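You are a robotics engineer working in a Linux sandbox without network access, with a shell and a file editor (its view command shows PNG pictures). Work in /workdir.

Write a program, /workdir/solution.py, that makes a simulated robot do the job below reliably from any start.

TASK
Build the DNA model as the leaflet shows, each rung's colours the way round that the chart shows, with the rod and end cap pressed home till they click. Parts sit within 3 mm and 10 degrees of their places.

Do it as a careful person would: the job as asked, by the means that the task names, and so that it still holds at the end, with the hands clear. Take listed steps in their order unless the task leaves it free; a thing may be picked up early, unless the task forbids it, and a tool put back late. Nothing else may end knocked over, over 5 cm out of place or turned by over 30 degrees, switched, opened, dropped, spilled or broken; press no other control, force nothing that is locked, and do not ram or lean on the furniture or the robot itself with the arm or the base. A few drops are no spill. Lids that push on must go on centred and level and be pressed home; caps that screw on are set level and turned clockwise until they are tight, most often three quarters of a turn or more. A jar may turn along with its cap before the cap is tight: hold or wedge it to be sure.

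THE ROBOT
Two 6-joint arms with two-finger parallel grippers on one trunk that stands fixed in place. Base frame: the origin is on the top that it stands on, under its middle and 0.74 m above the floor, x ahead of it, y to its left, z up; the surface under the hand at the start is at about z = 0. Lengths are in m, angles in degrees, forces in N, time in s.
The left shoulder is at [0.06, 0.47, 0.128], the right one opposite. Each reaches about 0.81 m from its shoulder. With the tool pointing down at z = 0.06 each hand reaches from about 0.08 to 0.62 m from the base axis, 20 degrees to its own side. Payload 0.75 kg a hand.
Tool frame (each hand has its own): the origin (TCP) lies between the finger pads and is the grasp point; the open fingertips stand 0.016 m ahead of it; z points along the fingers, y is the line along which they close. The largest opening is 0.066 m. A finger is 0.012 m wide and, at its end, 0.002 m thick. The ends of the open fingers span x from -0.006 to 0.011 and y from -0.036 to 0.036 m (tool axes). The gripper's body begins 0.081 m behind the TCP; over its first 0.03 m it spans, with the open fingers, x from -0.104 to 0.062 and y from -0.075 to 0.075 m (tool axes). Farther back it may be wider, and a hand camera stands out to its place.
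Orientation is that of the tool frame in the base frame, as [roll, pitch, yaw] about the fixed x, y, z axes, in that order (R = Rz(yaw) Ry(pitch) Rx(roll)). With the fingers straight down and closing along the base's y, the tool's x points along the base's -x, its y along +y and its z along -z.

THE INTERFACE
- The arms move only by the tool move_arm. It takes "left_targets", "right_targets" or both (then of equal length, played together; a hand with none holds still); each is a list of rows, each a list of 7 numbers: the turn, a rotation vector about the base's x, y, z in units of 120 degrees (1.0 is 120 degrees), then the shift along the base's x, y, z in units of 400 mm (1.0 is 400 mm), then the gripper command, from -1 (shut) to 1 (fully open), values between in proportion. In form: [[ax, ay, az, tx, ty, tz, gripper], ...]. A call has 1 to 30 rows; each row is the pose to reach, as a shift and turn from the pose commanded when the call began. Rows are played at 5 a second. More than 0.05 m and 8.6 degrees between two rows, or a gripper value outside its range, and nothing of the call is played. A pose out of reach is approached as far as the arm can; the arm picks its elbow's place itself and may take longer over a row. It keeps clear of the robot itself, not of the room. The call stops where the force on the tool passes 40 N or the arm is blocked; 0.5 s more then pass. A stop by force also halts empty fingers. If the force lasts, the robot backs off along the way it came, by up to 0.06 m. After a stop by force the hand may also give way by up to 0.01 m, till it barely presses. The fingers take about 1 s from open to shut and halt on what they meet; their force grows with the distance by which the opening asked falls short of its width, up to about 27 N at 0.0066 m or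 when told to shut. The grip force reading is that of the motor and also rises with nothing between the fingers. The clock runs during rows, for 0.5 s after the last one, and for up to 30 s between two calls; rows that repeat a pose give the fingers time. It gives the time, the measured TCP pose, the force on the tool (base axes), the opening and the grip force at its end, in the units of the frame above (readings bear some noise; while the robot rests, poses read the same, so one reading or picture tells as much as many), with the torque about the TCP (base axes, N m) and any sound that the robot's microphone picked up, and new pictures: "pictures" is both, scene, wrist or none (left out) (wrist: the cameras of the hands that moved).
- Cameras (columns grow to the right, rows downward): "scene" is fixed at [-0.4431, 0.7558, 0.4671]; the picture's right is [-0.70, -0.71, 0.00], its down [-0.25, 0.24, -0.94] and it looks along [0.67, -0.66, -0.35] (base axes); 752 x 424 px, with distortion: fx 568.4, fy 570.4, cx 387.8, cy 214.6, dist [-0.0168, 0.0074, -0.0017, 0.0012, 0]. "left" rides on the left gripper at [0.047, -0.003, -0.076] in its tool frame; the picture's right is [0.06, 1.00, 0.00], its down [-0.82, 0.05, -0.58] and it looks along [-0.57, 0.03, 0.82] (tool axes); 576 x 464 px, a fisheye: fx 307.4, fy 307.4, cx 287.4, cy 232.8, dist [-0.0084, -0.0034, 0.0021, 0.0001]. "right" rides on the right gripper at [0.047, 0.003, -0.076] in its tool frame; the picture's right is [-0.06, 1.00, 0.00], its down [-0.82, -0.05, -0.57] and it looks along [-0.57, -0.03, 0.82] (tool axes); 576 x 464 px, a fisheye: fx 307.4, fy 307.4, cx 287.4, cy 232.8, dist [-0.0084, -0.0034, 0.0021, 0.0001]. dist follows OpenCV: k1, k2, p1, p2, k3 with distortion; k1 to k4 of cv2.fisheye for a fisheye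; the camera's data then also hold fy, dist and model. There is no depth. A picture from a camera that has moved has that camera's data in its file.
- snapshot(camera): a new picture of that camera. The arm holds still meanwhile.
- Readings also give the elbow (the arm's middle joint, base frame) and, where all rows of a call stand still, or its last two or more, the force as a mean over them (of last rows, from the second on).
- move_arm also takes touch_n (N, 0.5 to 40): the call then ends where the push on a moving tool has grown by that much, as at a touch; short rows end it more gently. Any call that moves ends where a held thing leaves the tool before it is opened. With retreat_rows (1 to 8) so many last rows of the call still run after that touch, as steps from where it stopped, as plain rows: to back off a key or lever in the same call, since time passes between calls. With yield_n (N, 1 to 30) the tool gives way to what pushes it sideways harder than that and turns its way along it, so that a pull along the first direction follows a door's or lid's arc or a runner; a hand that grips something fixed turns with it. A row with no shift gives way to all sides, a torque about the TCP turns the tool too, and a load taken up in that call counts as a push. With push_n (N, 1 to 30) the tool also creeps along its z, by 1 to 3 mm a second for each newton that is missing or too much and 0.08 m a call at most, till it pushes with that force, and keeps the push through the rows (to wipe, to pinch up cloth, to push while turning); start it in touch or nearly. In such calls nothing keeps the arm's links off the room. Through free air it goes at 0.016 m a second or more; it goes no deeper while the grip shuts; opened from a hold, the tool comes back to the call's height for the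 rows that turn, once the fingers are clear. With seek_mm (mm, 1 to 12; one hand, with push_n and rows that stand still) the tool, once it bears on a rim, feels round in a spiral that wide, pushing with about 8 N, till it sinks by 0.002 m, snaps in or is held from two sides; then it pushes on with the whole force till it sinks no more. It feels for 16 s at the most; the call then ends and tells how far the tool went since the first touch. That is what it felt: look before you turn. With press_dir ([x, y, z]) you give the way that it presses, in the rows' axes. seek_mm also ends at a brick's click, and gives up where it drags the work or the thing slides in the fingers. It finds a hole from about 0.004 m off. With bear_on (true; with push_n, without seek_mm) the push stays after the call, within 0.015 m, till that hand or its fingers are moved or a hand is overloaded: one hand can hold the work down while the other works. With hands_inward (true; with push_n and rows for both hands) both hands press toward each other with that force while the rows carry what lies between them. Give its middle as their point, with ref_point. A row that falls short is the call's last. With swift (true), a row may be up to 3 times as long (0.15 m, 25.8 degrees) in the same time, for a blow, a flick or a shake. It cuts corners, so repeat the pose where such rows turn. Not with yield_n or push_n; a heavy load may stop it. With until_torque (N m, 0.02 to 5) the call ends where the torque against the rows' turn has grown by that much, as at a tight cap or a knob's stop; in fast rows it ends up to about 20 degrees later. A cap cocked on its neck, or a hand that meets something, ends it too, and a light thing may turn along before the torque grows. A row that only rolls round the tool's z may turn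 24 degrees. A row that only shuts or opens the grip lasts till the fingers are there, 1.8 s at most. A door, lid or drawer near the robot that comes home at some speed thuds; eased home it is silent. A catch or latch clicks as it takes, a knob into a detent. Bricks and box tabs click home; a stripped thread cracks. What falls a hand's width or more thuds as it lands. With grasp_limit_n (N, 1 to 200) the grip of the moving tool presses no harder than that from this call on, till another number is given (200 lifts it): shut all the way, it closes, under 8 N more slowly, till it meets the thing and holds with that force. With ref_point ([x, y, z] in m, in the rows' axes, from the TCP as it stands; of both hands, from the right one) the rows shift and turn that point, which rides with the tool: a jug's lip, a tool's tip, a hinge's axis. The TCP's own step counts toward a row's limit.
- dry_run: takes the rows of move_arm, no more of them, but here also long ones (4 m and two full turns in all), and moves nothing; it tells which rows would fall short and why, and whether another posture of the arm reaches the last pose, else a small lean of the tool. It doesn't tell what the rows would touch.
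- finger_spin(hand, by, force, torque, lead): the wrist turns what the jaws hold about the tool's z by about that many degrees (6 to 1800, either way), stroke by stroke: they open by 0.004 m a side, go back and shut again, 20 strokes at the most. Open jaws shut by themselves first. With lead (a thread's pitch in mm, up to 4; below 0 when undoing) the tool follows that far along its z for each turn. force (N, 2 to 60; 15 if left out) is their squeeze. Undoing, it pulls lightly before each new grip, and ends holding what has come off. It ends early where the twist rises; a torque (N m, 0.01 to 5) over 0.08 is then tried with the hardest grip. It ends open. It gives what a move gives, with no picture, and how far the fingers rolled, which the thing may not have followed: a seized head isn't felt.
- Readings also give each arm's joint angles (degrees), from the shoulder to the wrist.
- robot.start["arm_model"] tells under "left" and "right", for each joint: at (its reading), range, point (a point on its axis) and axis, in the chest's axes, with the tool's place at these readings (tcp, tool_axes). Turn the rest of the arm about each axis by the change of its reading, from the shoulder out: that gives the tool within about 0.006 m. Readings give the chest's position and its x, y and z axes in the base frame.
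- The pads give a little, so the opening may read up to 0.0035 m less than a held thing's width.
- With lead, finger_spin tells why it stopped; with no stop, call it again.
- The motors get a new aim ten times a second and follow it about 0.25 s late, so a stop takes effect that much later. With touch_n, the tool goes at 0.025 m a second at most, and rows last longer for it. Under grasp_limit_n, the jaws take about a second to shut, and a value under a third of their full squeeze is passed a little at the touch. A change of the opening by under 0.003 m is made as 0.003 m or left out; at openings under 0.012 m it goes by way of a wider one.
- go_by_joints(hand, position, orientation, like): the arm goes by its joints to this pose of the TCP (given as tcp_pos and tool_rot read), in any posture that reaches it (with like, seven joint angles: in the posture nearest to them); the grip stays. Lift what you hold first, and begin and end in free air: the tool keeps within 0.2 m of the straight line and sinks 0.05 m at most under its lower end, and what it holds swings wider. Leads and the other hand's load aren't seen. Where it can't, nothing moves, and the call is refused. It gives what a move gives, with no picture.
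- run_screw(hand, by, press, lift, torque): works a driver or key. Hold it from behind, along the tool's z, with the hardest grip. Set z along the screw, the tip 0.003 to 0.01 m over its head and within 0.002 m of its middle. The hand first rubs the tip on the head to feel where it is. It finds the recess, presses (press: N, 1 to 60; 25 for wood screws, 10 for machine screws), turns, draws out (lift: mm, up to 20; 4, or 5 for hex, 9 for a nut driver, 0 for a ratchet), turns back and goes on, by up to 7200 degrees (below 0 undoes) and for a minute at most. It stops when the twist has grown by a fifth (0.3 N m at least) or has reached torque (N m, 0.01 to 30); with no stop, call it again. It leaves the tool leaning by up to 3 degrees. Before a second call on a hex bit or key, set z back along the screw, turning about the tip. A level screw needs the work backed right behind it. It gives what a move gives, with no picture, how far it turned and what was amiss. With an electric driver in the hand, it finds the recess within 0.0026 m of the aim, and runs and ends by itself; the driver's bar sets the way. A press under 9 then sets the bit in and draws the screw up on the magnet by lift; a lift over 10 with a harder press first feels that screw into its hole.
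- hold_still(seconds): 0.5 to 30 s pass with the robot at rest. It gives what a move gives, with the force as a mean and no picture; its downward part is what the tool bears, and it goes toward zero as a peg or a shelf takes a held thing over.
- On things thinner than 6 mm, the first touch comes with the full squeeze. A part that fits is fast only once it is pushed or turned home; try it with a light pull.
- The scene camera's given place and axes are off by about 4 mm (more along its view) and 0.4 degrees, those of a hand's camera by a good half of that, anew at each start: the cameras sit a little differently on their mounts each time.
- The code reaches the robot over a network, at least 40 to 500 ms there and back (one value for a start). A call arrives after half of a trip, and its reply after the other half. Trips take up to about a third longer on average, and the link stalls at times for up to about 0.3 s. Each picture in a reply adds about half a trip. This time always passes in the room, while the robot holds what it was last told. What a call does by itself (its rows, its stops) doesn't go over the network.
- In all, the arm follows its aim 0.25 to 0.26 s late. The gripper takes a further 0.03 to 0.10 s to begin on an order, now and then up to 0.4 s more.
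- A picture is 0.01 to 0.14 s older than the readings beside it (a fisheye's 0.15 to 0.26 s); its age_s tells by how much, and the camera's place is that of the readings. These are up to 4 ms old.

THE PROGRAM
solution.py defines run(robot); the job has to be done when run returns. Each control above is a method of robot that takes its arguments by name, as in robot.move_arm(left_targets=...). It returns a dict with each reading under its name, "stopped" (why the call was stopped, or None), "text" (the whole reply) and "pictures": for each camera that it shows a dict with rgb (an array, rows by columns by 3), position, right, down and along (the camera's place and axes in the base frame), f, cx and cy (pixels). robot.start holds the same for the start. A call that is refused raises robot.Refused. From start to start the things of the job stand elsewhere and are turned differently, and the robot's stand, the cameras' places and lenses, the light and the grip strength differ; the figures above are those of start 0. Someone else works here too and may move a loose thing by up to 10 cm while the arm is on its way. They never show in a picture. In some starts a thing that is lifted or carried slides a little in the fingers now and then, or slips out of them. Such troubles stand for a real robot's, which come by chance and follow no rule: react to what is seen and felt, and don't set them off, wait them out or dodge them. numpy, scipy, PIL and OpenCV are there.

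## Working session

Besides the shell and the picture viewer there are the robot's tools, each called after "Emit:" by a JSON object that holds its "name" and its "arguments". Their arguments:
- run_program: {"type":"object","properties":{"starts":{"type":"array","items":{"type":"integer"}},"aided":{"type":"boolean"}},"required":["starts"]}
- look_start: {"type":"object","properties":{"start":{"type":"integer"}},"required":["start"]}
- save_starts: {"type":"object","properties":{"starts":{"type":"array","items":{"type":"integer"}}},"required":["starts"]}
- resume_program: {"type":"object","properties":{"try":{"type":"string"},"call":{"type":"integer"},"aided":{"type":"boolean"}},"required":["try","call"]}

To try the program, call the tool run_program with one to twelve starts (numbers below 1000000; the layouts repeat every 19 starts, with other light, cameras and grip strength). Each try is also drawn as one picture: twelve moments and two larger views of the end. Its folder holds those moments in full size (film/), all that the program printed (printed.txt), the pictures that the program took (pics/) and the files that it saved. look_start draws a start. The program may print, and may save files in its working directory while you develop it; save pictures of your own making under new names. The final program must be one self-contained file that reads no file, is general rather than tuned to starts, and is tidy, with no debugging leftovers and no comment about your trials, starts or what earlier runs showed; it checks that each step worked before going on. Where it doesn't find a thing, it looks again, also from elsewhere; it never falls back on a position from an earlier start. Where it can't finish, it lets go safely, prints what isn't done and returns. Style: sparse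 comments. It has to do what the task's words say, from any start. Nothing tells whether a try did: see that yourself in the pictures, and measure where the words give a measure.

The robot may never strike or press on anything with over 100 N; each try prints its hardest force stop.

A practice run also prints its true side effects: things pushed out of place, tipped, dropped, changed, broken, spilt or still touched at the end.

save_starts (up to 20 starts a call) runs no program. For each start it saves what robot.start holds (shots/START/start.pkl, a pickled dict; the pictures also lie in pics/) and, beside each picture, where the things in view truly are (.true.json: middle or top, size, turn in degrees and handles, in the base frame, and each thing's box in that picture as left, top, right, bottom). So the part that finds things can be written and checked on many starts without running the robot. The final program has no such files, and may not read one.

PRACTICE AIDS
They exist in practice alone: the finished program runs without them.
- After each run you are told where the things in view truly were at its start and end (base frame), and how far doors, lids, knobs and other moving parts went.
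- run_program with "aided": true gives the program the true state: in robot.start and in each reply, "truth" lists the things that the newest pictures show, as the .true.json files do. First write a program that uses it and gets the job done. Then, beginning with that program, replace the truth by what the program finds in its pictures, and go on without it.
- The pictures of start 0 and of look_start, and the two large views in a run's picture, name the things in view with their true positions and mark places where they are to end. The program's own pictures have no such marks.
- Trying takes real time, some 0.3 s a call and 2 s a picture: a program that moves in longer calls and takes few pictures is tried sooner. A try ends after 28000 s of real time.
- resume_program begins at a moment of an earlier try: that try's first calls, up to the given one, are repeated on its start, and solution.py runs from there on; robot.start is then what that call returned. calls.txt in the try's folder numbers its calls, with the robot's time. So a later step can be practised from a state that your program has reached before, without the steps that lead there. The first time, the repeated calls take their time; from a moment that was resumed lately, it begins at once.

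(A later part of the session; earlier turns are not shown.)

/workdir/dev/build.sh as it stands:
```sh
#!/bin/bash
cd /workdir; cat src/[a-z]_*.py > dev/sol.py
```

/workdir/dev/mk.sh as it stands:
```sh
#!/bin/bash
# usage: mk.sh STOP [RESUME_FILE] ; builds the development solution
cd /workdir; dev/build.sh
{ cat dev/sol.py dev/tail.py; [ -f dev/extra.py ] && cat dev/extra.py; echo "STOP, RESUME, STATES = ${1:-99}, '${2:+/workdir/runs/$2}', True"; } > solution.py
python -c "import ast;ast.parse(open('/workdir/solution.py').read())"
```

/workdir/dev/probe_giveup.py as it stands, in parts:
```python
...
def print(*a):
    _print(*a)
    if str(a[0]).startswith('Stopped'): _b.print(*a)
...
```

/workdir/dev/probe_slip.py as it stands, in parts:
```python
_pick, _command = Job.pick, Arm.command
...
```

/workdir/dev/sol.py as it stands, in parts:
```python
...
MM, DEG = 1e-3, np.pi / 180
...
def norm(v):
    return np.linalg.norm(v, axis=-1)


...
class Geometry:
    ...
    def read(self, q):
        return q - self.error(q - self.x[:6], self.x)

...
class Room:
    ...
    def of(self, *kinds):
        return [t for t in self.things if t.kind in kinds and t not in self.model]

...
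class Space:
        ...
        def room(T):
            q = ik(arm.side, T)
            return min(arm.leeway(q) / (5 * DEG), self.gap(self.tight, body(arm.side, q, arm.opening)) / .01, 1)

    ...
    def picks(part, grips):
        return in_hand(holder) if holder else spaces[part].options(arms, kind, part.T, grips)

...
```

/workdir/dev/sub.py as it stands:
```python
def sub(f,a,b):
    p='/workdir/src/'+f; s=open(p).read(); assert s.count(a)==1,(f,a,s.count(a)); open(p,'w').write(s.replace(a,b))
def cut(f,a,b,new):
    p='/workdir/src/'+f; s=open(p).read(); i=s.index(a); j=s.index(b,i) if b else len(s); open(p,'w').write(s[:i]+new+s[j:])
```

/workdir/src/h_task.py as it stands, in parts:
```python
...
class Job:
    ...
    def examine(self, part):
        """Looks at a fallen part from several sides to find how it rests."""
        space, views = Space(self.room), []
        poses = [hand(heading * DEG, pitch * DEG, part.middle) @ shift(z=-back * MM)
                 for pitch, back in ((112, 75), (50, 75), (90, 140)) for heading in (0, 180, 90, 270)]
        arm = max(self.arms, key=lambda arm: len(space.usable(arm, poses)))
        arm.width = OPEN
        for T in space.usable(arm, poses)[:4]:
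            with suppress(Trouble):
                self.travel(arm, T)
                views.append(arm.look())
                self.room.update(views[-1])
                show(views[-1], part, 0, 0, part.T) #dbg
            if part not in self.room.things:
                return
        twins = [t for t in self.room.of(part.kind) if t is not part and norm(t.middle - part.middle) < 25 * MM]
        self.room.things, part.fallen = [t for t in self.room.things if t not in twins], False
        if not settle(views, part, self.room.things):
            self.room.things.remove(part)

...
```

```bash
cd /workdir; python3 dev/chk.py 055; grep -v "glide" runs/055_start258/log.txt | awk '/STEP 12/,0' | cut -c1-220 | grep -vE "^(left|right|chest|time)" | head -120
```

```text
055_start222 L13 worst 1 [] [('cen', 12, 242, 0, 0), ('end', 243, 268, 0, 0)] feet ['[0.248, -0.016] 107', '[0.249, -0.016] 107'] stirs 4 regrips 1 moves 21 []
055_start223 L14 worst 1 [] [('nam', 11, 0, 0, 45), ('bla', 30, 325, 0, 0), ('cen', 12, 74, 0, 0)] feet 1 stirs 1 regrips 0 moves 21 ['TROUBLE spacer it is not in sight']
055_start224 L15 worst 1 [] [('nam', 11, 0, 8, 45), ('cen', 12, 30, 0, 0), ('end', 243, 101, 0, 0)] feet 1 stirs 0 regrips 0 moves 21 []
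055_start225 L16 worst 1 [] [('nam', 11, 0, 0, 46), ('bla', 30, 145, 0, 1), ('cen', 12, 75, 0, 0)] feet 1 stirs 1 regrips 0 moves 21 []
055_start227 L18 worst 1 [] [('nam', 11, 180, 0, 47), ('bla', 30, 144, 0, 1), ('cen', 12, 226, 0, 0)] feet 1 stirs 0 regrips 1 moves 20 ['TROUBLE yellow stopped in row 3 (left hand): the held thing left the t', 'LOST yellow [0.38  0.364 0.04 ] 0.0']
055_start228 L0 worst 1 [] [('nam', 11, 180, 0, 46), ('bla', 30, 145, 0, 0), ('cen', 12, 181, 0, 0)] feet 1 stirs 0 regrips 0 moves 24 []
055_start232 L4 worst 1 [] [('nam', 11, 180, 0, 46), ('cen', 12, 108, 0, 0), ('end', 243, 4, 0, 0)] feet 1 stirs 4 regrips 1 moves 21 []
055_start236 L8 worst 1 [] [('nam', 11, 180, 8, 48), ('cen', 12, 46, 0, 0), ('end', 243, 15, 0, 0)] feet 1 stirs 3 regrips 1 moves 28 []
055_start239 L11 worst 1 [] [('nam', 11, 180, 8, 47), ('bla', 30, 325, 0, 0), ('cen', 12, 75, 0, 0)] feet 1 stirs 2 regrips 0 moves 30 []
055_start258 L11 worst 1 ['no10', 'no11'] [('nam', 11, 180, 8, 47), ('bla', 30, 324, 0, 0), ('cen', 12, 80, 0, 0)] feet 1 stirs 4 regrips -2 moves 26 ['TROUBLE yellow stopped in row 4 (right hand): the held thing left the ', 'LOST yellow [ 0.416 -0.191  0.058] 0.0', 'TROUBLE yellow stopped in row 2 (right hand): the held thing left the ', 'LOST yellow [ 0.43  -0.326  0.021] 0.0', 'TROUBLE yellow it is not in sight', 'TROUBLE yellow it is not in sight', 'TROUBLE yellow it is not in sight', 'TROUBLE yellow it is not in sight', 'TROUBLE yellow it is not in sight', 'TROUBLE yellow it is not in sight']
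055_start277 L11 worst 3 [] [('nam', 11, 180, 0, 45), ('bla', 30, 325, 0, 0), ('cen', 12, 74, 0, 0)] feet 1 stirs 1 regrips 0 moves 28 []
STEP 12 yellow after call 688 t 1083
  plan yellow ends 15 merit 9
  move yellow right (184, 75, (0, 0, 12.5)) [ 0.431 -0.326  0.   ] [ 0.372 -0.288  0.   ] False
   691 fit yellow share 0.67 106 [ 0.5  0.5  0.   0.   0.  -0.4]
   MARKS yellow [np.float64(1.0), np.float64(0.875)]
   opening 0.027 [ 0.2  0.1  1.5  0.   0.2 -0.2]
   REPLY 697 {'stopped in row 2 (right hand)': 'the held thing left the tool; the commanded pose is now the measured one'}
stopped in row 2 (right hand): the held thing left the tool; the commanded pose is now the measured one
  TROUBLE yellow stopped in row 2 (right hand): the held thing left the tool; the commanded pose is now the measured one
TRUE foot [0.44, -0.051] -84 | nam:z11,a180,t8,d47 bla:z30,a324,t0,d0 red:z46,a359,t0,d0 red:z62,a216,t0,d0 yel:z78,a72,t0,d0 yel:z94,a288,t0,d0 yel:z109,a324,t0,d0 cen:z12,a80,t0,d0 red:z125,a180,t0,d0 yel:z141,a215,t0,
  LOST yellow [ 0.43  -0.326  0.021] 0.0
locate foot 0.6
  ways [[3.26, 0.48], [4.59, 0.67]]
   new yellow [ 0.432 -0.322  0.   ] True
  SEARCH [('cap', 0.41, 0.2), ('red', 0.44, 0.43), ('yellow', 0.42, -0.16), ('yellow', 0.43, -0.32)]
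   moved yellow [ 0.423 -0.144  0.   ] True
   727 fit yellow share 0.00 0 [0. 0. 0. 0. 0. 0.]
   moved yellow [ 0.428 -0.152  0.   ] True
   731 fit yellow share 0.00 0 [0. 0. 0. 0. 0. 0.]
   moved yellow [ 0.422 -0.147  0.   ] True
   735 fit yellow share 0.00 0 [0. 0. 0. 0. 0. 0.]
   moved yellow [ 0.424 -0.154  0.   ] True
   738 fit yellow share 0.00 0 [0. 0. 0. 0. 0. 0.]
   settle yellow 2 79 [ 0.4247 -0.1509  0.0154] 0.5 0 [72 82  0 51]
      joint [ 0.4225 -0.1503  0.0156] 85
   moved yellow [ 0.427 -0.323  0.   ] True
   742 fit yellow share 0.00 0 [0. 0. 0. 0. 0. 0.]
   moved yellow [ 0.432 -0.322  0.   ] True
   744 fit yellow share 0.00 0 [0. 0. 0. 0. 0. 0.]
   746 fit yellow share 0.00 0 [0. 0. 0. 0. 0. 0.]
   748 fit yellow share 0.00 0 [0. 0. 0. 0. 0. 0.]
   settle yellow 0 1 [ 0.4292 -0.3222  0.0096] 0.69 0 [  0  63 131 143]
      joint [ 0.4294 -0.3224  0.0098] 0
  plan yellow ends 15 merit 9
  move yellow right (184, 90, (0, 0, 12.5)) [ 0.429 -0.322  0.   ] [ 0.372 -0.288  0.   ] False
   750 fit yellow share 0.64 114 [ 0.6  0.5  0.2  0.  -0.  -0.1]
   MARKS yellow [np.float64(1.0), np.float64(1.0)]
   opening 0.027 [ 1.2  0.7  2.8 -0.2  0.  -0.1]
  plan yellow ends 15 merit 14
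  move yellow right (4, 48, (0, 0, 12.5)) [ 0.372 -0.288  0.   ] [ 0.444 -0.057  0.19 ] True
   765 fit yellow share 0.64 108 [-1.5 -0.  -0.2 -0.   0.   0.1]
   MARKS yellow [np.float64(1.0), np.float64(1.0)]
   opening 0.027 [ 0.4 -1.4  0.1  0.2 -0.1 -0.2]
   top [-1.   -0.75] 0.58 0.26 45
   773 fit yellow share 0.87 118 [ 1.3  0.   0.1  0.3  0.3 -0.4]
   HOLD yellow True [-0.7 -0.1 -0.7 -0.   0.2 -0.5]
   SINK yellow [-0.2  1.   1.5]
   SINK yellow [0.5 0.4 2.4]
   785 fit foot share 0.63 233 [ 1.  -1.8 -1.1 -0.  -0.1  0.3]
   785 fit yellow share 0.81 0 [ 0.1 -0.2 -0.1  0.  -0.4 -0.2]
   THERE yellow 0.227 0.257
   CHECK yellow [ 0.1 -0.2 -0.1  0.  -0.4 -0.2] False
TRUE foot [0.44, -0.051] -84 | nam:z11,a180,t8,d47 bla:z30,a324,t0,d0 red:z46,a359,t0,d0 red:z62,a216,t0,d0 yel:z78,a72,t0,d0 yel:z94,a288,t0,d0 yel:z109,a324,t0,d0 cen:z12,a80,t0,d0 red:z125,a180,t0,d0 yel:z141,a215,t0,
STEP 13 yellow after call 785 t 1252
  plan yellow ends 15 merit 2
  move yellow right (-90, -25, (47.5, 18, 16)) [ 0.421 -0.159  0.015] [ 0.469 -0.201  0.015] False
   788 fit yellow share 0.00 0 [0. 0. 0. 0. 0. 0.]
   MARKS yellow [np.float64(0.75), np.float64(0.625)]
   opening 0.0122 [ 2.3 -0.3 -0.   0.1  0.4 -0.3]
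   moved yellow [ 0.457 -0.192  0.   ] True
   805 fit yellow share 0.00 0 [0. 0. 0. 0. 0. 0.]
   moved yellow [ 0.47  -0.185  0.   ] True
   808 fit yellow share 0.00 0 [0. 0. 0. 0. 0. 0.]
   new yellow [ 0.474 -0.192  0.   ] True
   812 fit yellow share 0.00 0 [0. 0. 0. 0. 0. 0.]
  TROUBLE yellow it is not in sight
TRUE foot [0.44, -0.051] -84 | nam:z11,a180,t8,d47 bla:z30,a324,t0,d0 red:z46,a359,t0,d0 red:z62,a216,t0,d0 yel:z78,a72,t0,d0 yel:z94,a288,t0,d0 yel:z109,a324,t0,d0 cen:z12,a80,t0,d0 red:z125,a180,t0,d0 yel:z141,a215,t0,
locate foot 0.63
  ways [[3.25, 0.44], [4.53, 0.62]]
  SEARCH [('cap', 0.41, 0.2), ('red', 0.44, 0.43), ('yellow', 0.47, -0.19)]
   moved yellow [ 0.469 -0.185  0.   ] True
   839 fit yellow share 0.00 0 [0. 0. 0. 0. 0. 0.]
   new yellow [ 0.474 -0.192  0.   ] True
   843 fit yellow share 0.00 0 [0. 0. 0. 0. 0. 0.]
  TROUBLE yellow it is not in sight
TRUE foot [0.44, -0.051] -84 | nam:z11,a180,t8,d47 bla:z30,a324,t0,d0 red:z46,a359,t0,d0 red:z62,a216,t0,d0 yel:z78,a72,t0,d0 yel:z94,a288,t0,d0 yel:z109,a324,t0,d0 cen:z12,a80,t0,d0 red:z125,a180,t0,d0 yel:z141,a215,t0,
locate foot 0.62
  ways [[3.31, 0.43], [4.78, 0.66]]
  SEARCH [('cap', 0.41, 0.2), ('red', 0.44, 0.43), ('yellow', 0.47, -0.19)]
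   moved yellow [ 0.469 -0.185  0.   ] True
   872 fit yellow share 0.00 0 [0. 0. 0. 0. 0. 0.]
   new yellow [ 0.474 -0.192  0.   ] True
   876 fit yellow share 0.00 0 [0. 0. 0. 0. 0. 0.]
  TROUBLE yellow it is not in sight
TRUE foot [0.44, -0.051] -84 | nam:z11,a180,t8,d47 bla:z30,a324,t0,d0 red:z46,a359,t0,d0 red:z62,a216,t0,d0 yel:z78,a72,t0,d0 yel:z94,a288,t0,d0 yel:z109,a324,t0,d0 cen:z12,a80,t0,d0 red:z125,a180,t0,d0 yel:z141,a215,t0,
locate foot 0.61
  ways [[3.36, 0.51], [4.64, 0.69]]
   moved yellow [ 0.48  -0.193  0.   ] True
  SEARCH [('cap', 0.41, 0.2), ('red', 0.44, 0.43), ('yellow', 0.48, -0.19)]
   moved yellow [ 0.469 -0.184  0.   ] True
   906 fit yellow share 0.00 0 [0. 0. 0. 0. 0. 0.]
   new yellow [ 0.473 -0.192  0.   ] True
   910 fit yellow share 0.00 0 [0. 0. 0. 0. 0. 0.]
  TROUBLE yellow it is not in sight
TRUE foot [0.44, -0.051] -84 | nam:z11,a180,t8,d47 bla:z30,a324,t0,d0 red:z46,a359,t0,d0 red:z62,a216,t0,d0 yel:z78,a72,t0,d0 yel:z94,a288,t0,d0 yel:z109,a324,t0,d0 cen:z12,a80,t0,d0 red:z125,a180,t0,d0 yel:z141,a215,t0,
locate foot 0.56
  ways [[3.5, 0.46], [4.73, 0.65]]
  SEARCH [('cap', 0.41, 0.2), ('red', 0.44, 0.43), ('yellow', 0.47, -0.19)]
   moved yellow [ 0.47  -0.185  0.   ] True
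   938 fit yellow share 0.00 0 [0. 0. 0. 0. 0. 0.]
   new yellow [ 0.474 -0.191  0.   ] True
   942 fit yellow share 0.00 0 [0. 0. 0. 0. 0. 0.]
  TROUBLE yellow it is not in sight
TRUE foot [0.44, -0.051] -84 | nam:z11,a180,t8,d47 bla:z30,a324,t0,d0 red:z46,a359,t0,d0 red:z62,a216,t0,d0 yel:z78,a72,t0,d0 yel:z94,a288,t0,d0 yel:z109,a324,t0,d0 cen:z12,a80,t0,d0 red:z125,a180,t0,d0 yel:z141,a215,t0,
locate foot 0.6
  ways [[3.44, 0.43], [4.94, 0.69]]
  SEARCH [('cap', 0.41, 0.2), ('red', 0.44, 0.43), ('yellow', 0.47, -0.19)]
   moved yellow [ 0.469 -0.185  0.   ] True
   970 fit yellow share 0.00 0 [0. 0. 0. 0. 0. 0.]
   new yellow [ 0.474 -0.192  0.   ] True
   974 fit yellow share 0.00 0 [0. 0. 0. 0. 0. 0.]
  TROUBLE yellow it is not in sight
TRUE foot [0.44, -0.051] -84 | nam:z11,a180,t8,d47 bla:z30,a324,t0,d0 red:z46,a359,t0,d0 red:z62,a216,t0,d0 yel:z78,a72,t0,d0 yel:z94,a288,t0,d0 yel:z109,a324,t0,d0 cen:z12,a80,t0,d0 red:z125,a180,t0,d0 yel:z141,a215,t0,
END foot [0.44, -0.051] -84 | nam:z11,a180,t8,d47 bla:z30,a324,t0,d0 red:z46,a359,t0,d0 red:z62,a216,t0,d0 yel:z78,a72,t0,d0 yel:z94,a288,t0,d0 yel:z109,a324,t0,d0 cen:z12,a80,t0,d0 red:z125,a180,t0,d0 yel:z141,a215,t0,d
```

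View /workdir/runs/055_start258/film.png

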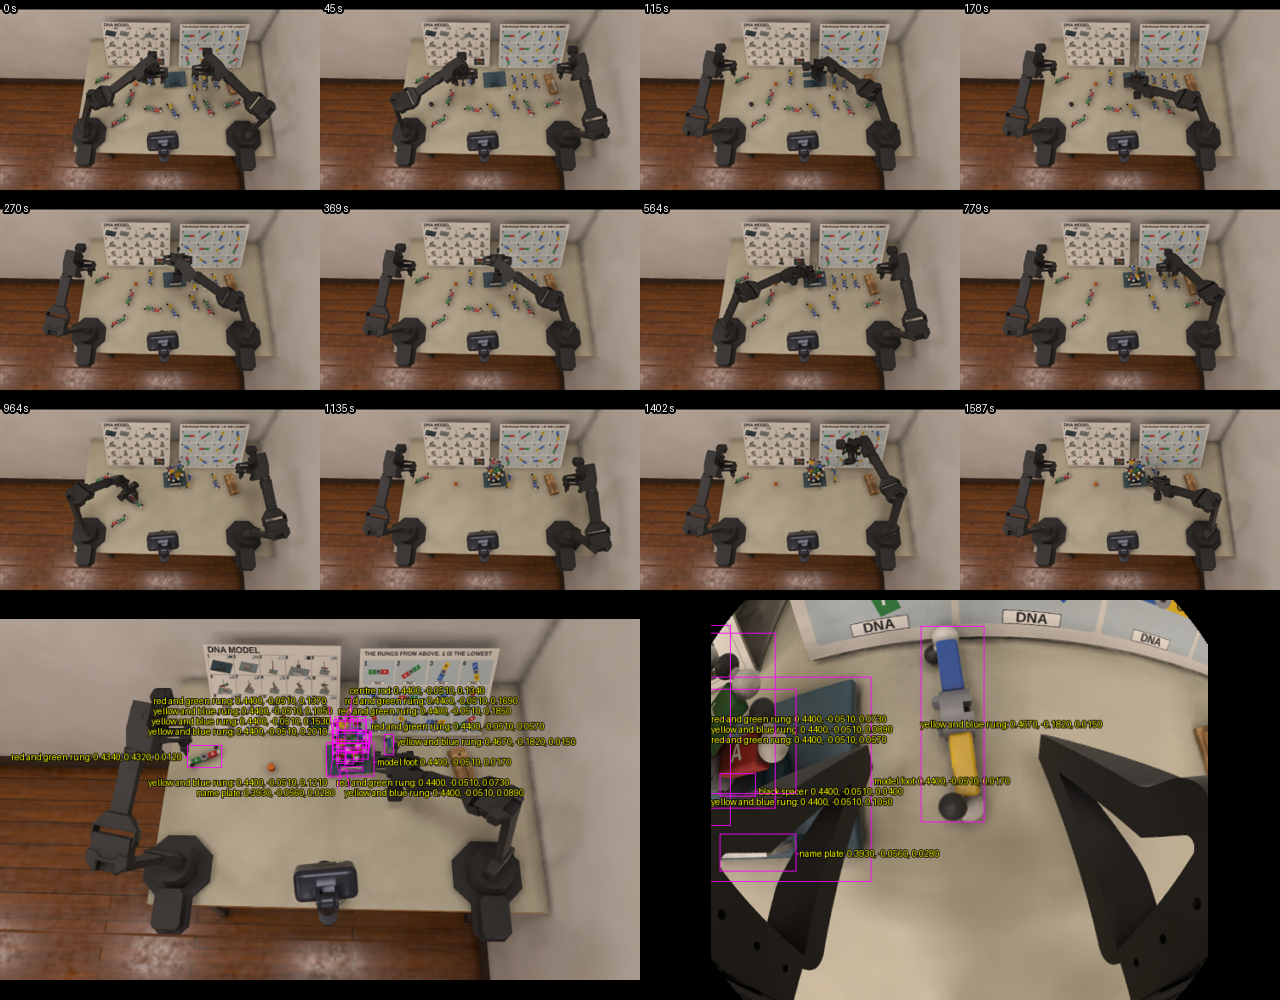

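```bash
cd /workdir/dev; python3 - <<'E'
from sub import *
sub('h_task.py',"""            if part not in self.room.things:
                return
        twins = [t for t in self.room.of(part.kind) if t is not part and norm(t.middle - part.middle) < 25 * MM]
        self.room.things, part.fallen = [t for t in self.room.things if t not in twins], False
""","""            part = next((t for t in [part] + twins() if t in self.room.things and t.fallen), None)
            if not part:
                return
        self.room.things, part.fallen = [t for t in self.room.things if t not in twins()], False
""")
sub('h_task.py',"""        \"\"\"Looks at a fallen part from several sides to find how it rests.\"\"\"
""","""        \"\"\"Looks at a fallen part from several sides to find how it rests.\"\"\"
        def twins():
            return [t for t in self.room.of(part.kind) if t is not part and norm(t.middle - part.middle) < 25 * MM]

""")
E
cd ..; sed -n '/def examine/,/def inspect/p' src/h_task.py; dev/mk.sh 99 055_start258/ck13.pkl
```

```text
    def examine(self, part):
        """Looks at a fallen part from several sides to find how it rests."""
        def twins():
            return [t for t in self.room.of(part.kind) if t is not part and norm(t.middle - part.middle) < 25 * MM]

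        space, views = Space(self.room), []
        poses = [hand(heading * DEG, pitch * DEG, part.middle) @ shift(z=-back * MM)
                 for pitch, back in ((112, 75), (50, 75), (90, 140)) for heading in (0, 180, 90, 270)]
        arm = max(self.arms, key=lambda arm: len(space.usable(arm, poses)))
        arm.width = OPEN
        for T in space.usable(arm, poses)[:4]:
            with suppress(Trouble):
                self.travel(arm, T)
                views.append(arm.look())
                self.room.update(views[-1])
                show(views[-1], part, 0, 0, part.T) #dbg
            part = next((t for t in [part] + twins() if t in self.room.things and t.fallen), None)
            if not part:
                return
        self.room.things, part.fallen = [t for t in self.room.things if t not in twins()], False
        if not settle(views, part, self.room.things):
            self.room.things.remove(part)

    def inspect(self, arm, part, grip):
```

Emit:
{"name": "resume_program", "arguments": {"try": "runs/055_start258", "call": 785, "aided": true}}

```text
start 258: the program ran to its end; ended at 1547 s after 172 calls; force stops 0; side effects: none; picture: runs/056_start258/film.png
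truly, at the start (base frame, m): model foot middle [0.44, -0.051, 0.017], turned -84.0 degrees; black spacer middle [0.255, 0.352, 0.01], turned -116.0 degrees; red and green rung middle [0.244, -0.268, 0.012], turned -163.0 degrees; red and green rung middle [0.143, 0.295, 0.012], turned 118.0 degrees; yellow and blue rung middle [0.222, -0.04, 0.012], turned 27.0 degrees; yellow and blue rung middle [0.448, 0.11, 0.012], turned -8.0 degrees; yellow and blue rung middle [0.431, -0.32, 0.012], turned 4.0 degrees; red and green rung middle [0.227, 0.086, 0.012], turned -105.0 degrees; yellow and blue rung middle [0.416, -0.182, 0.012], turned 179.0 degrees; red and green rung middle [0.434, 0.432, 0.012], turned -65.0 degrees; red and green rung middle [0.302, 0.237, 0.012], turned -22.0 degrees; yellow and blue rung middle [0.278, -0.174, 0.012], turned 13.0 degrees; yellow and blue rung middle [0.429, -0.247, 0.012], turned -1.0 degrees; red and green rung middle [0.274, -0.422, 0.012], turned -77.0 degrees; name plate middle [0.386, -0.43, 0.043], turned 15.0 degrees; centre rod middle [0.456, -0.411, 0.13], turned -75.0 degrees
truly, at the end (base frame, m): model foot middle [0.44, -0.051, 0.017], turned -84.0 degrees; black spacer middle [0.44, -0.051, 0.04], turned -120.0 degrees; red and green rung middle [0.44, -0.051, 0.073], turned 132.0 degrees; red and green rung middle [0.44, -0.051, 0.185], turned 24.0 degrees; yellow and blue rung middle [0.44, -0.051, 0.089], turned -12.0 degrees; yellow and blue rung middle [0.44, -0.051, 0.105], turned -156.0 degrees; yellow and blue rung middle [0.44, -0.051, 0.201], turned 59.0 degrees; red and green rung middle [0.44, -0.051, 0.057], turned -85.0 degrees; yellow and blue rung middle [0.44, -0.051, 0.217], turned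 -84.0 degrees; red and green rung middle [0.44, -0.051, 0.233], turned -48.0 degrees; red and green rung middle [0.44, -0.051, 0.169], turned -12.0 degrees; yellow and blue rung middle [0.44, -0.051, 0.153], turned 131.0 degrees; yellow and blue rung middle [0.44, -0.051, 0.121], turned -120.0 degrees; red and green rung middle [0.44, -0.051, 0.137], turned 96.0 degrees; name plate middle [0.393, -0.056, 0.028], turned 96.0 degrees; end cap middle [0.44, -0.051, 0.254], turned 26.0 degrees
16 steps;
```

```bash
cd /workdir; grep -v "glide" runs/056_start258/log.txt | cut -c1-160 | head -70; grep -v glide runs/055_start223/log.txt | sed -n '/STEP 2/,/STEP 3/p' | cut -c1-200
```

```text
TRUE foot [0.44, -0.051] -84 | nam:z11,a180,t8,d47 bla:z30,a324,t0,d0 red:z46,a359,t0,d0 red:z62,a216,t0,d0 yel:z78,a72,t0,d0 yel:z94,a288,t0,d0 yel:z109,a324,t
STEP 13 yellow after call 785 t 1252
  plan yellow ends 15 merit 2
  move yellow right (-90, -25, (47.5, 18, 16)) [ 0.421 -0.159  0.015] [ 0.469 -0.201  0.015] False
   788 fit yellow share 0.00 0 [0. 0. 0. 0. 0. 0.]
   MARKS yellow [np.float64(0.8125), np.float64(0.625)]
   opening 0.0122 [ 0.8  1.9  0.1 -0.3  0.2 -0.5]
   moved yellow [ 0.455 -0.19   0.   ] True
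   806 fit yellow share 0.00 0 [0. 0. 0. 0. 0. 0.]
   moved yellow [ 0.468 -0.183  0.   ] True
   810 fit yellow share 0.00 0 [0. 0. 0. 0. 0. 0.]
   new yellow [ 0.473 -0.19   0.   ] True
   814 fit yellow share 0.00 0 [0. 0. 0. 0. 0. 0.]
   moved yellow [ 0.468 -0.188  0.   ] True
   818 fit yellow share 0.00 0 [0. 0. 0. 0. 0. 0.]
   settle yellow 2 104 [ 0.4674 -0.1915  0.015 ] 0.53 0 [108  73   0  44]
      joint [ 0.467  -0.1897  0.0161] 92
  plan yellow ends 15 merit 4
  move yellow right (0, 90, (-27, 5, 7.2)) [ 0.468 -0.199  0.015] [ 0.371 -0.23   0.011] False
   821 fit yellow share 0.00 0 [0. 0. 0. 0. 0. 0.]
   MARKS yellow [np.float64(0.75), np.float64(0.6875)]
   opening 0.0111 [-1.5  0.  -0.4  0.1 -0.2  0.1]
   moved yellow [ 0.37  -0.231  0.   ] True
   836 fit yellow share 0.00 0 [0. 0. 0. 0. 0. 0.]
   moved yellow [ 0.376 -0.23   0.   ] True
   839 fit yellow share 0.00 0 [0. 0. 0. 0. 0. 0.]
   841 fit yellow share 0.00 0 [0. 0. 0. 0. 0. 0.]
   843 fit yellow share 0.00 0 [0. 0. 0. 0. 0. 0.]
   settle yellow 0 1 [ 0.373  -0.2305  0.009 ] 0.72 0 [  0  71 125 122]
      joint [ 0.3728 -0.2304  0.0098] 0
  plan yellow ends 15 merit 11
  move yellow right (184, 48, (0, 0, 12.5)) [ 0.373 -0.23   0.   ] [ 0.442 -0.058  0.205] True
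   845 fit yellow share 0.69 136 [-0.1  0.4 -0.1 -0.   0.   0. ]
   MARKS yellow [np.float64(1.0), np.float64(0.8125)]
   opening 0.027 [ 1.3  0.7  0.3 -0.1  0.3  0.5]
   top [0. 1.] 0.58 0.24 44
   854 fit yellow share 0.87 116 [-0.9  0.1 -0.1  0.1 -0.3  0.1]
   HOLD yellow True [ 0.6 -0.2 -0.4 -0.   0.5  0.1]
   SINK yellow [ 0.3  0.  -0.6]
   SINK yellow [ 0.3 -0.2  3.5]
   866 fit foot share 0.72 274 [ 0.2  0.   1.7  0.  -0.1  0.1]
   866 fit yellow share 0.88 0 [ 0.1 -0.7  0.3  0.1  0.1 -0. ]
   THERE yellow 0.231 0.258
   CHECK yellow [ 0.1 -0.7  0.3  0.1  0.1 -0. ] False
TRUE foot [0.44, -0.051] -84 | nam:z11,a180,t8,d47 bla:z30,a324,t0,d0 red:z46,a359,t0,d0 red:z62,a216,t0,d0 yel:z78,a72,t0,d0 yel:z94,a288,t0,d0 yel:z109,a324,t
STEP 14 red after call 866 t 1391
  plan red ends 8 merit -4
  move red left (4, 75, (0, 0, 12.5)) [0.441 0.427 0.   ] [ 0.18 -0.16  0.  ] False
   870 fit red share 0.68 109 [ 0.1  0.5  0.5  0.  -0.   0.1]
   MARKS red [np.float64(0.9375), np.float64(0.9375)]
   opening 0.027 [-0.   1.4  1.  -0.  -0.1 -0.1]
  plan red ends 8 merit 1
  move red left (-11, 48, (0, 0, 12.5)) [ 0.18  -0.159  0.   ] [ 0.442 -0.058  0.224] True
   886 fit red share 0.72 109 [ 0.9 -0.4 -0.1  0.  -0.  -0.2]
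   MARKS red [np.float64(0.9375), np.float64(1.0)]
   opening 0.0263 [1.  0.1 0.4 0.4 0.1 0.1]
   top [-0.75  3.25] 0.64 0.55 42
   895 fit foot share 0.95 110 [-2.2 -0.3 -1.   0.  -0.  -0.5]
   895 fit red share 0.83 91 [ 0.1 -0.3 -1.   0.3  0.4 -0.4]
   HOLD red True [ 1.5 -0.3 -0.5  0.1  0.6 -0.4]
   SINK red [0.2 0.8 1.1]
   SINK red [-0.4  0.4  1.3]
   907 fit foot share 0.82 287 [-0.4  0.1 -1.7  0.1  0.  -0.1]
   907 fit red share 0.80 0 [-0.2 -0.4 -0.3  0.7 -0.1  0.2]
   THERE red 0.21 0.255
   CHECK red [-0.2 -0.4 -0.3  0.7 -0.1  0.2] False
TRUE foot [0.44, -0.051] -84 | nam:z11,a180,t8,d47 bla:z30,a324,t0,d0 red:z46,a359,t0,d0 red:z62,a216,t0,d0 yel:z78,a72,t0,d0 yel:z94,a288,t0,d0 yel:z109,a324,t
STEP 15 cap after call 907 t 1458
  plan cap ends 15 merit 8
  move cap left (0, 90, (0, 0, 15)) [0.406 0.2   0.   ] [0.372 0.128 0.   ] False
STEP 2 spacer after call 104 t 182
  plan spacer ends 15 merit 17
  move spacer left (168, 48, (0, 0, 12.5)) [0.261 0.504 0.   ] [0.236 0.019 0.029] True
   new spacer [0.287 0.476 0.   ] True
   110 fit spacer share 0.00 0 [0. 0. 0. 0. 0. 0.]
  TROUBLE spacer it is not in sight
TRUE foot [0.234, 0.02] -90 | nam:z11,a0,t0,d46 cen:z12,a74,t0,d0
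locate foot 0.99
  ways [[4.26, 0.76], [5.21, 0.85]]
   new spacer [0.328 0.433 0.   ] True
  SEARCH [('cap', 0.33, 0.04), ('red', 0.1, -0.31), ('red', 0.2, 0.15), ('red', 0.23, 0.37), ('red', 0.24, -0.26), ('red', 0.3, 0.24), ('red', 0.38, 0.31), ('spacer', 0.33, 0.43), ('yellow', 0.14, 0.2
   139 fit spacer share 0.00 0 [0. 0. 0. 0. 0. 0.]
   141 fit spacer share 0.00 0 [0. 0. 0. 0. 0. 0.]
   143 fit spacer share 0.00 0 [0. 0. 0. 0. 0. 0.]
   145 fit spacer share 0.00 0 [0. 0. 0. 0. 0. 0.]
   settle spacer 0 0 [0.3264 0.4339 0.0094] 0.91 -1.06 [  0  39 155 132 132 153 151 177 219 235 262 150 153 124 155 132 132 154 151 178 205 234 202 150 126 130]
      joint [0.3263 0.434  0.0099] 0
  plan spacer ends 15 merit 13
  move spacer left (108, 48, (0, 0, 12.5)) [0.326 0.434 0.   ] [0.235 0.019 0.03 ] True
   148 fit spacer share 0.91 71 [-1.1 -0.3  0.1 -0.   0.   0. ]
   MARKS spacer [np.float64(0.75)]
   teeth -66 0.67 0.12
  plan spacer ends 15 merit 18
  move spacer left (168, 48, (0, 0, 12.5)) [0.327 0.434 0.   ] [0.235 0.019 0.03 ] True
   150 fit spacer share 0.90 70 [ 0.2  0.3  0.1 -0.   0.   0. ]
   MARKS spacer [np.float64(0.75)]
   teeth 0 0.69 0.08
   opening 0.0264 [ 0.2  0.6  0.2 -0.1  0.   0. ]
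   top [ 0.25 -0.25] 0.6 0.36 46
   158 fit spacer share 0.62 36 [ 0.6  0.3  0.3 -0.   0.3  0. ]
   HOLD spacer True [ 0.4 -0.4  0.9 -0.1 -0.3 -0.1]
   SINK spacer [-0.1 -0.6  2.5]
   SINK spacer [1.7 0.5 1.3]
   173 fit foot share 0.98 176 [0.1 0.8 0.4 0.  0.1 0.3]
   173 fit spacer share 0.75 0 [ 0.4 -0.1 -0.9  0.1 -0.1  0. ]
   THERE spacer 0.199 0.219
   teeth 0 0.71 0.11
   CHECK spacer [ 0.4 -0.1 -0.9  0.1 -0.1  0. ] False
TRUE foot [0.234, 0.02] -90 | nam:z11,a0,t0,d46 bla:z30,a324,t0,d0 cen:z12,a74,t0,d0
STEP 3 red after call 173 t 300
```

```bash
cd /workdir; cat dev/probe_drop.py; echo ------; cat dev/probe_slip.py; echo -----; ls runs | sed 's/_start.*//' | uniq -c | tail -30
```

```text
def _build(self):
    self.survey(); room = self.room; robot = _J['robot']
    dice = np.random.default_rng(int(abs(self.foot.p[0]) * 1e6))
    for kind in ('plate', 'rod', 'spacer', 'cap', 'red', 'yellow', 'red', 'yellow', 'red', 'yellow', 'red', 'yellow'):
        try:
            parts = [t for t in room.of(kind) if not hasattr(t, 'gone')]
            part = parts[dice.integers(len(parts))]
            picks = Space(room, [part]).options(self.arms, kind, part.T, FITTING[kind])
            if not picks: continue
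            (arm, grip), found = max(picks.items(), key=lambda kv: max(e[0] for e in kv[1]) - kv[0][1].cost)
            part.T = max(found, key=lambda e: e[0])[1]
            if not self.inspect(arm, part, grip): continue
            self.pick(arm, part, grip)
            h = dice.uniform(.06, .26)
            p = part.p * (.7, .7, 0) + (.08, 0, h)
            goal = pose(arm.T[:3, :3], p + arm.T[:3, 3] - part.p)
            goal = Space(room, [part]).usable(arm, [goal, raised(arm.T, h), raised(arm.T, .05)])[0]
            self.travel(arm, goal)
            arm.width = OPEN; arm.held = None; room.things.remove(part)
            arm.glide(shift(*dice.normal(0, .02, 2), .02) @ arm.T, 8 * MM)
            r = robot.hold_still(seconds=2)
            print('DROP', kind, round(h, 2), goal[:3, 3].round(2))
            arm.glide(raised(arm.T, .03))
        except Trouble as e:
            print('trouble', kind, e)
    for t in room.of(*LOOSE): t.gone = 1
    seen = {}
    for arm in self.arms:
        for T in Space(room).usable(arm, [station(arm, *place) for place in SURVEY[:6]]):
            self.travel(arm, T); v = arm.look()
            show(v, self.foot, 0, 0, self.foot.T)
            for t in robot.truth:
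                if t['tilt'] > 4: seen[t['name'], tuple(t['centre'])] = t
    for t in seen.values():
        c = np.array(t['centre']); print('FALLEN', t)
        arm = self.arms[int(c[1] < 0)]
        a = np.arctan2(*(c - shoulder(arm.side))[1::-1])
        for T in Space(room).usable(arm, [hand(a + d, p * DEG, c + (0, 0, .01), False) @ shift(z=-.07) for d, p in ((0, 80), (.5, 55), (-.5, 60))])[:2]:
            try:
                self.travel(arm, T); show(arm.look(), self.foot, 0, 0, self.foot.T)
            except Trouble as e: print(e)
Job.build = _build
------
_pick, _command = Job.pick, Arm.command
_D = dict(arm=None, rows=0, count=0, dice=None)
def _pick2(self, arm, part, grip):
    if part in self.room.stored and not _D.get(part.kind):
        _D[part.kind] = True
        self.close_on(arm, part, grip); self.room.stored.remove(part)
        arm.glide(raised(arm.T, (16 if part.kind == 'plate' else 28) * MM), 5 * MM)
        arm.grip(grip.width + 6 * MM); arm.glide(arm.T @ shift(z=-.025)); arm.grip(0)
        raise Trouble('dropped')
    _pick(self, arm, part, grip)
    if _D['dice'] is None: _D['dice'] = np.random.default_rng(int(abs(self.foot.p[0]) * 1e7))
    chance = dict(red=.2, yellow=.2, spacer=.3, cap=.4).get(part.kind, 0)
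    if _D['count'] < 5 and _D['dice'].random() < chance:
        _D.update(arm=arm, rows=int(_D['dice'].integers(3, 9)), count=_D['count'] + 1)
def _command2(self, aims, rest=1):
    if _D['arm'] is not self or not self.held or len(aims) < 2:
        return _command(self, aims, rest)
    if len(aims) < _D['rows']:
        _D['rows'] = max(_D['rows'] - len(aims), 2)
        return _command(self, aims, rest)
    n = _D['rows']; _D['arm'] = None
    _command(self, aims[:max(n - 2, 1)], 0)
    self.width = self.opening + 8 * MM
    _command(self, aims[max(n - 2, 1):n] or aims[-1:], 2)
    print('DROP', self.held.kind, self.held.p.round(3))
    self.grip(0)
    self.lead = np.zeros(6)
    raise Trouble('dropped')
Job.pick, Arm.command = _pick2, _command2
def note_trouble(kind, error):
    _J.setdefault('troubles', []).append('%d:%s:%s' % (_J['robot'].n, kind, str(error)[:30]))
    print('TRUE', _tower())
    if len(_J['troubles']) > 16: raise _Stop()
-----
     11 027
      2 028
      2 029
      1 030
      3 031
      1 032
      4 033
      1 034
      1 035
      1 036
      1 037
     10 038
      1 039
      8 040
      6 041
      3 042
      6 043
      8 044
      4 045
     10 046
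      4 047
      1 048
      4 049
     10 050
      6 051
     12 052
     12 053
      1 054
     11 055
      1 056
```

```bash
cd /workdir; cat > dev/q.py <<'E'
import glob,re,collections
n=0; picks=collections.Counter(); out=[]
for f in sorted(glob.glob('runs/*/log.txt')):
    L=open(f).read().split('\n')
    if any(l.startswith('DROP') for l in L): continue
    k=0; kind=None; ev=[]
    for l in L:
        if l.startswith('  move '): kind=l.split()[1]
        if l.startswith('   opening'): k+=1; picks[kind]+=1
        if 'TROUBLE' in l and 'held thing left' in l: ev.append((k,kind))
    n+=k>10
    if ev: print(f.split('/')[1],k,ev)
print(n,picks)
E
python3 dev/q.py; grep -l "held thing left" runs/*/calls.txt | wc -l
```

```text
022_start0 21 [(16, 'red')]
027_start35 22 [(21, 'cap')]
027_start37 21 [(13, 'red')]
033_start4 20 [(13, 'red')]
038_start38 22 [(14, 'red')]
040_start50 25 [(10, 'red'), (13, 'yellow')]
044_start74 23 [(18, 'yellow')]
049_start84 30 [(6, 'red')]
050_start88 22 [(20, 'red')]
052_start97 19 [(10, 'red')]
053_start213 21 [(5, 'red')]
053_start214 22 [(6, 'red')]
055_start227 20 [(8, 'yellow')]
055_start258 26 [(11, 'yellow'), (23, 'yellow')]
101 Counter({'yellow': 848, 'red': 846, 'spacer': 154, 'plate': 129, 'rod': 114, 'cap': 112, None: 61})
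0
```

```bash
cd /workdir; python3 - <<'E'
s=open('dev/probe_slip.py').read()
a=s.index("    if part in self.room.stored and not"); b=s.index("    _pick(self, arm, part, grip)\n")
s=s[:a]+s[b:]
s=s.replace("_D['count'] < 5","_D['count'] < 6").replace("red=.2, yellow=.2, spacer=.3, cap=.4","red=.25, yellow=.25, spacer=.3, cap=.4").replace("> 16: raise","> 22: raise")
open('dev/probe_slip2.py','w').write(s)
E
cp dev/probe_slip2.py dev/extra.py; dev/mk.sh 99; rm dev/extra.py
```

```text
(no output)
```

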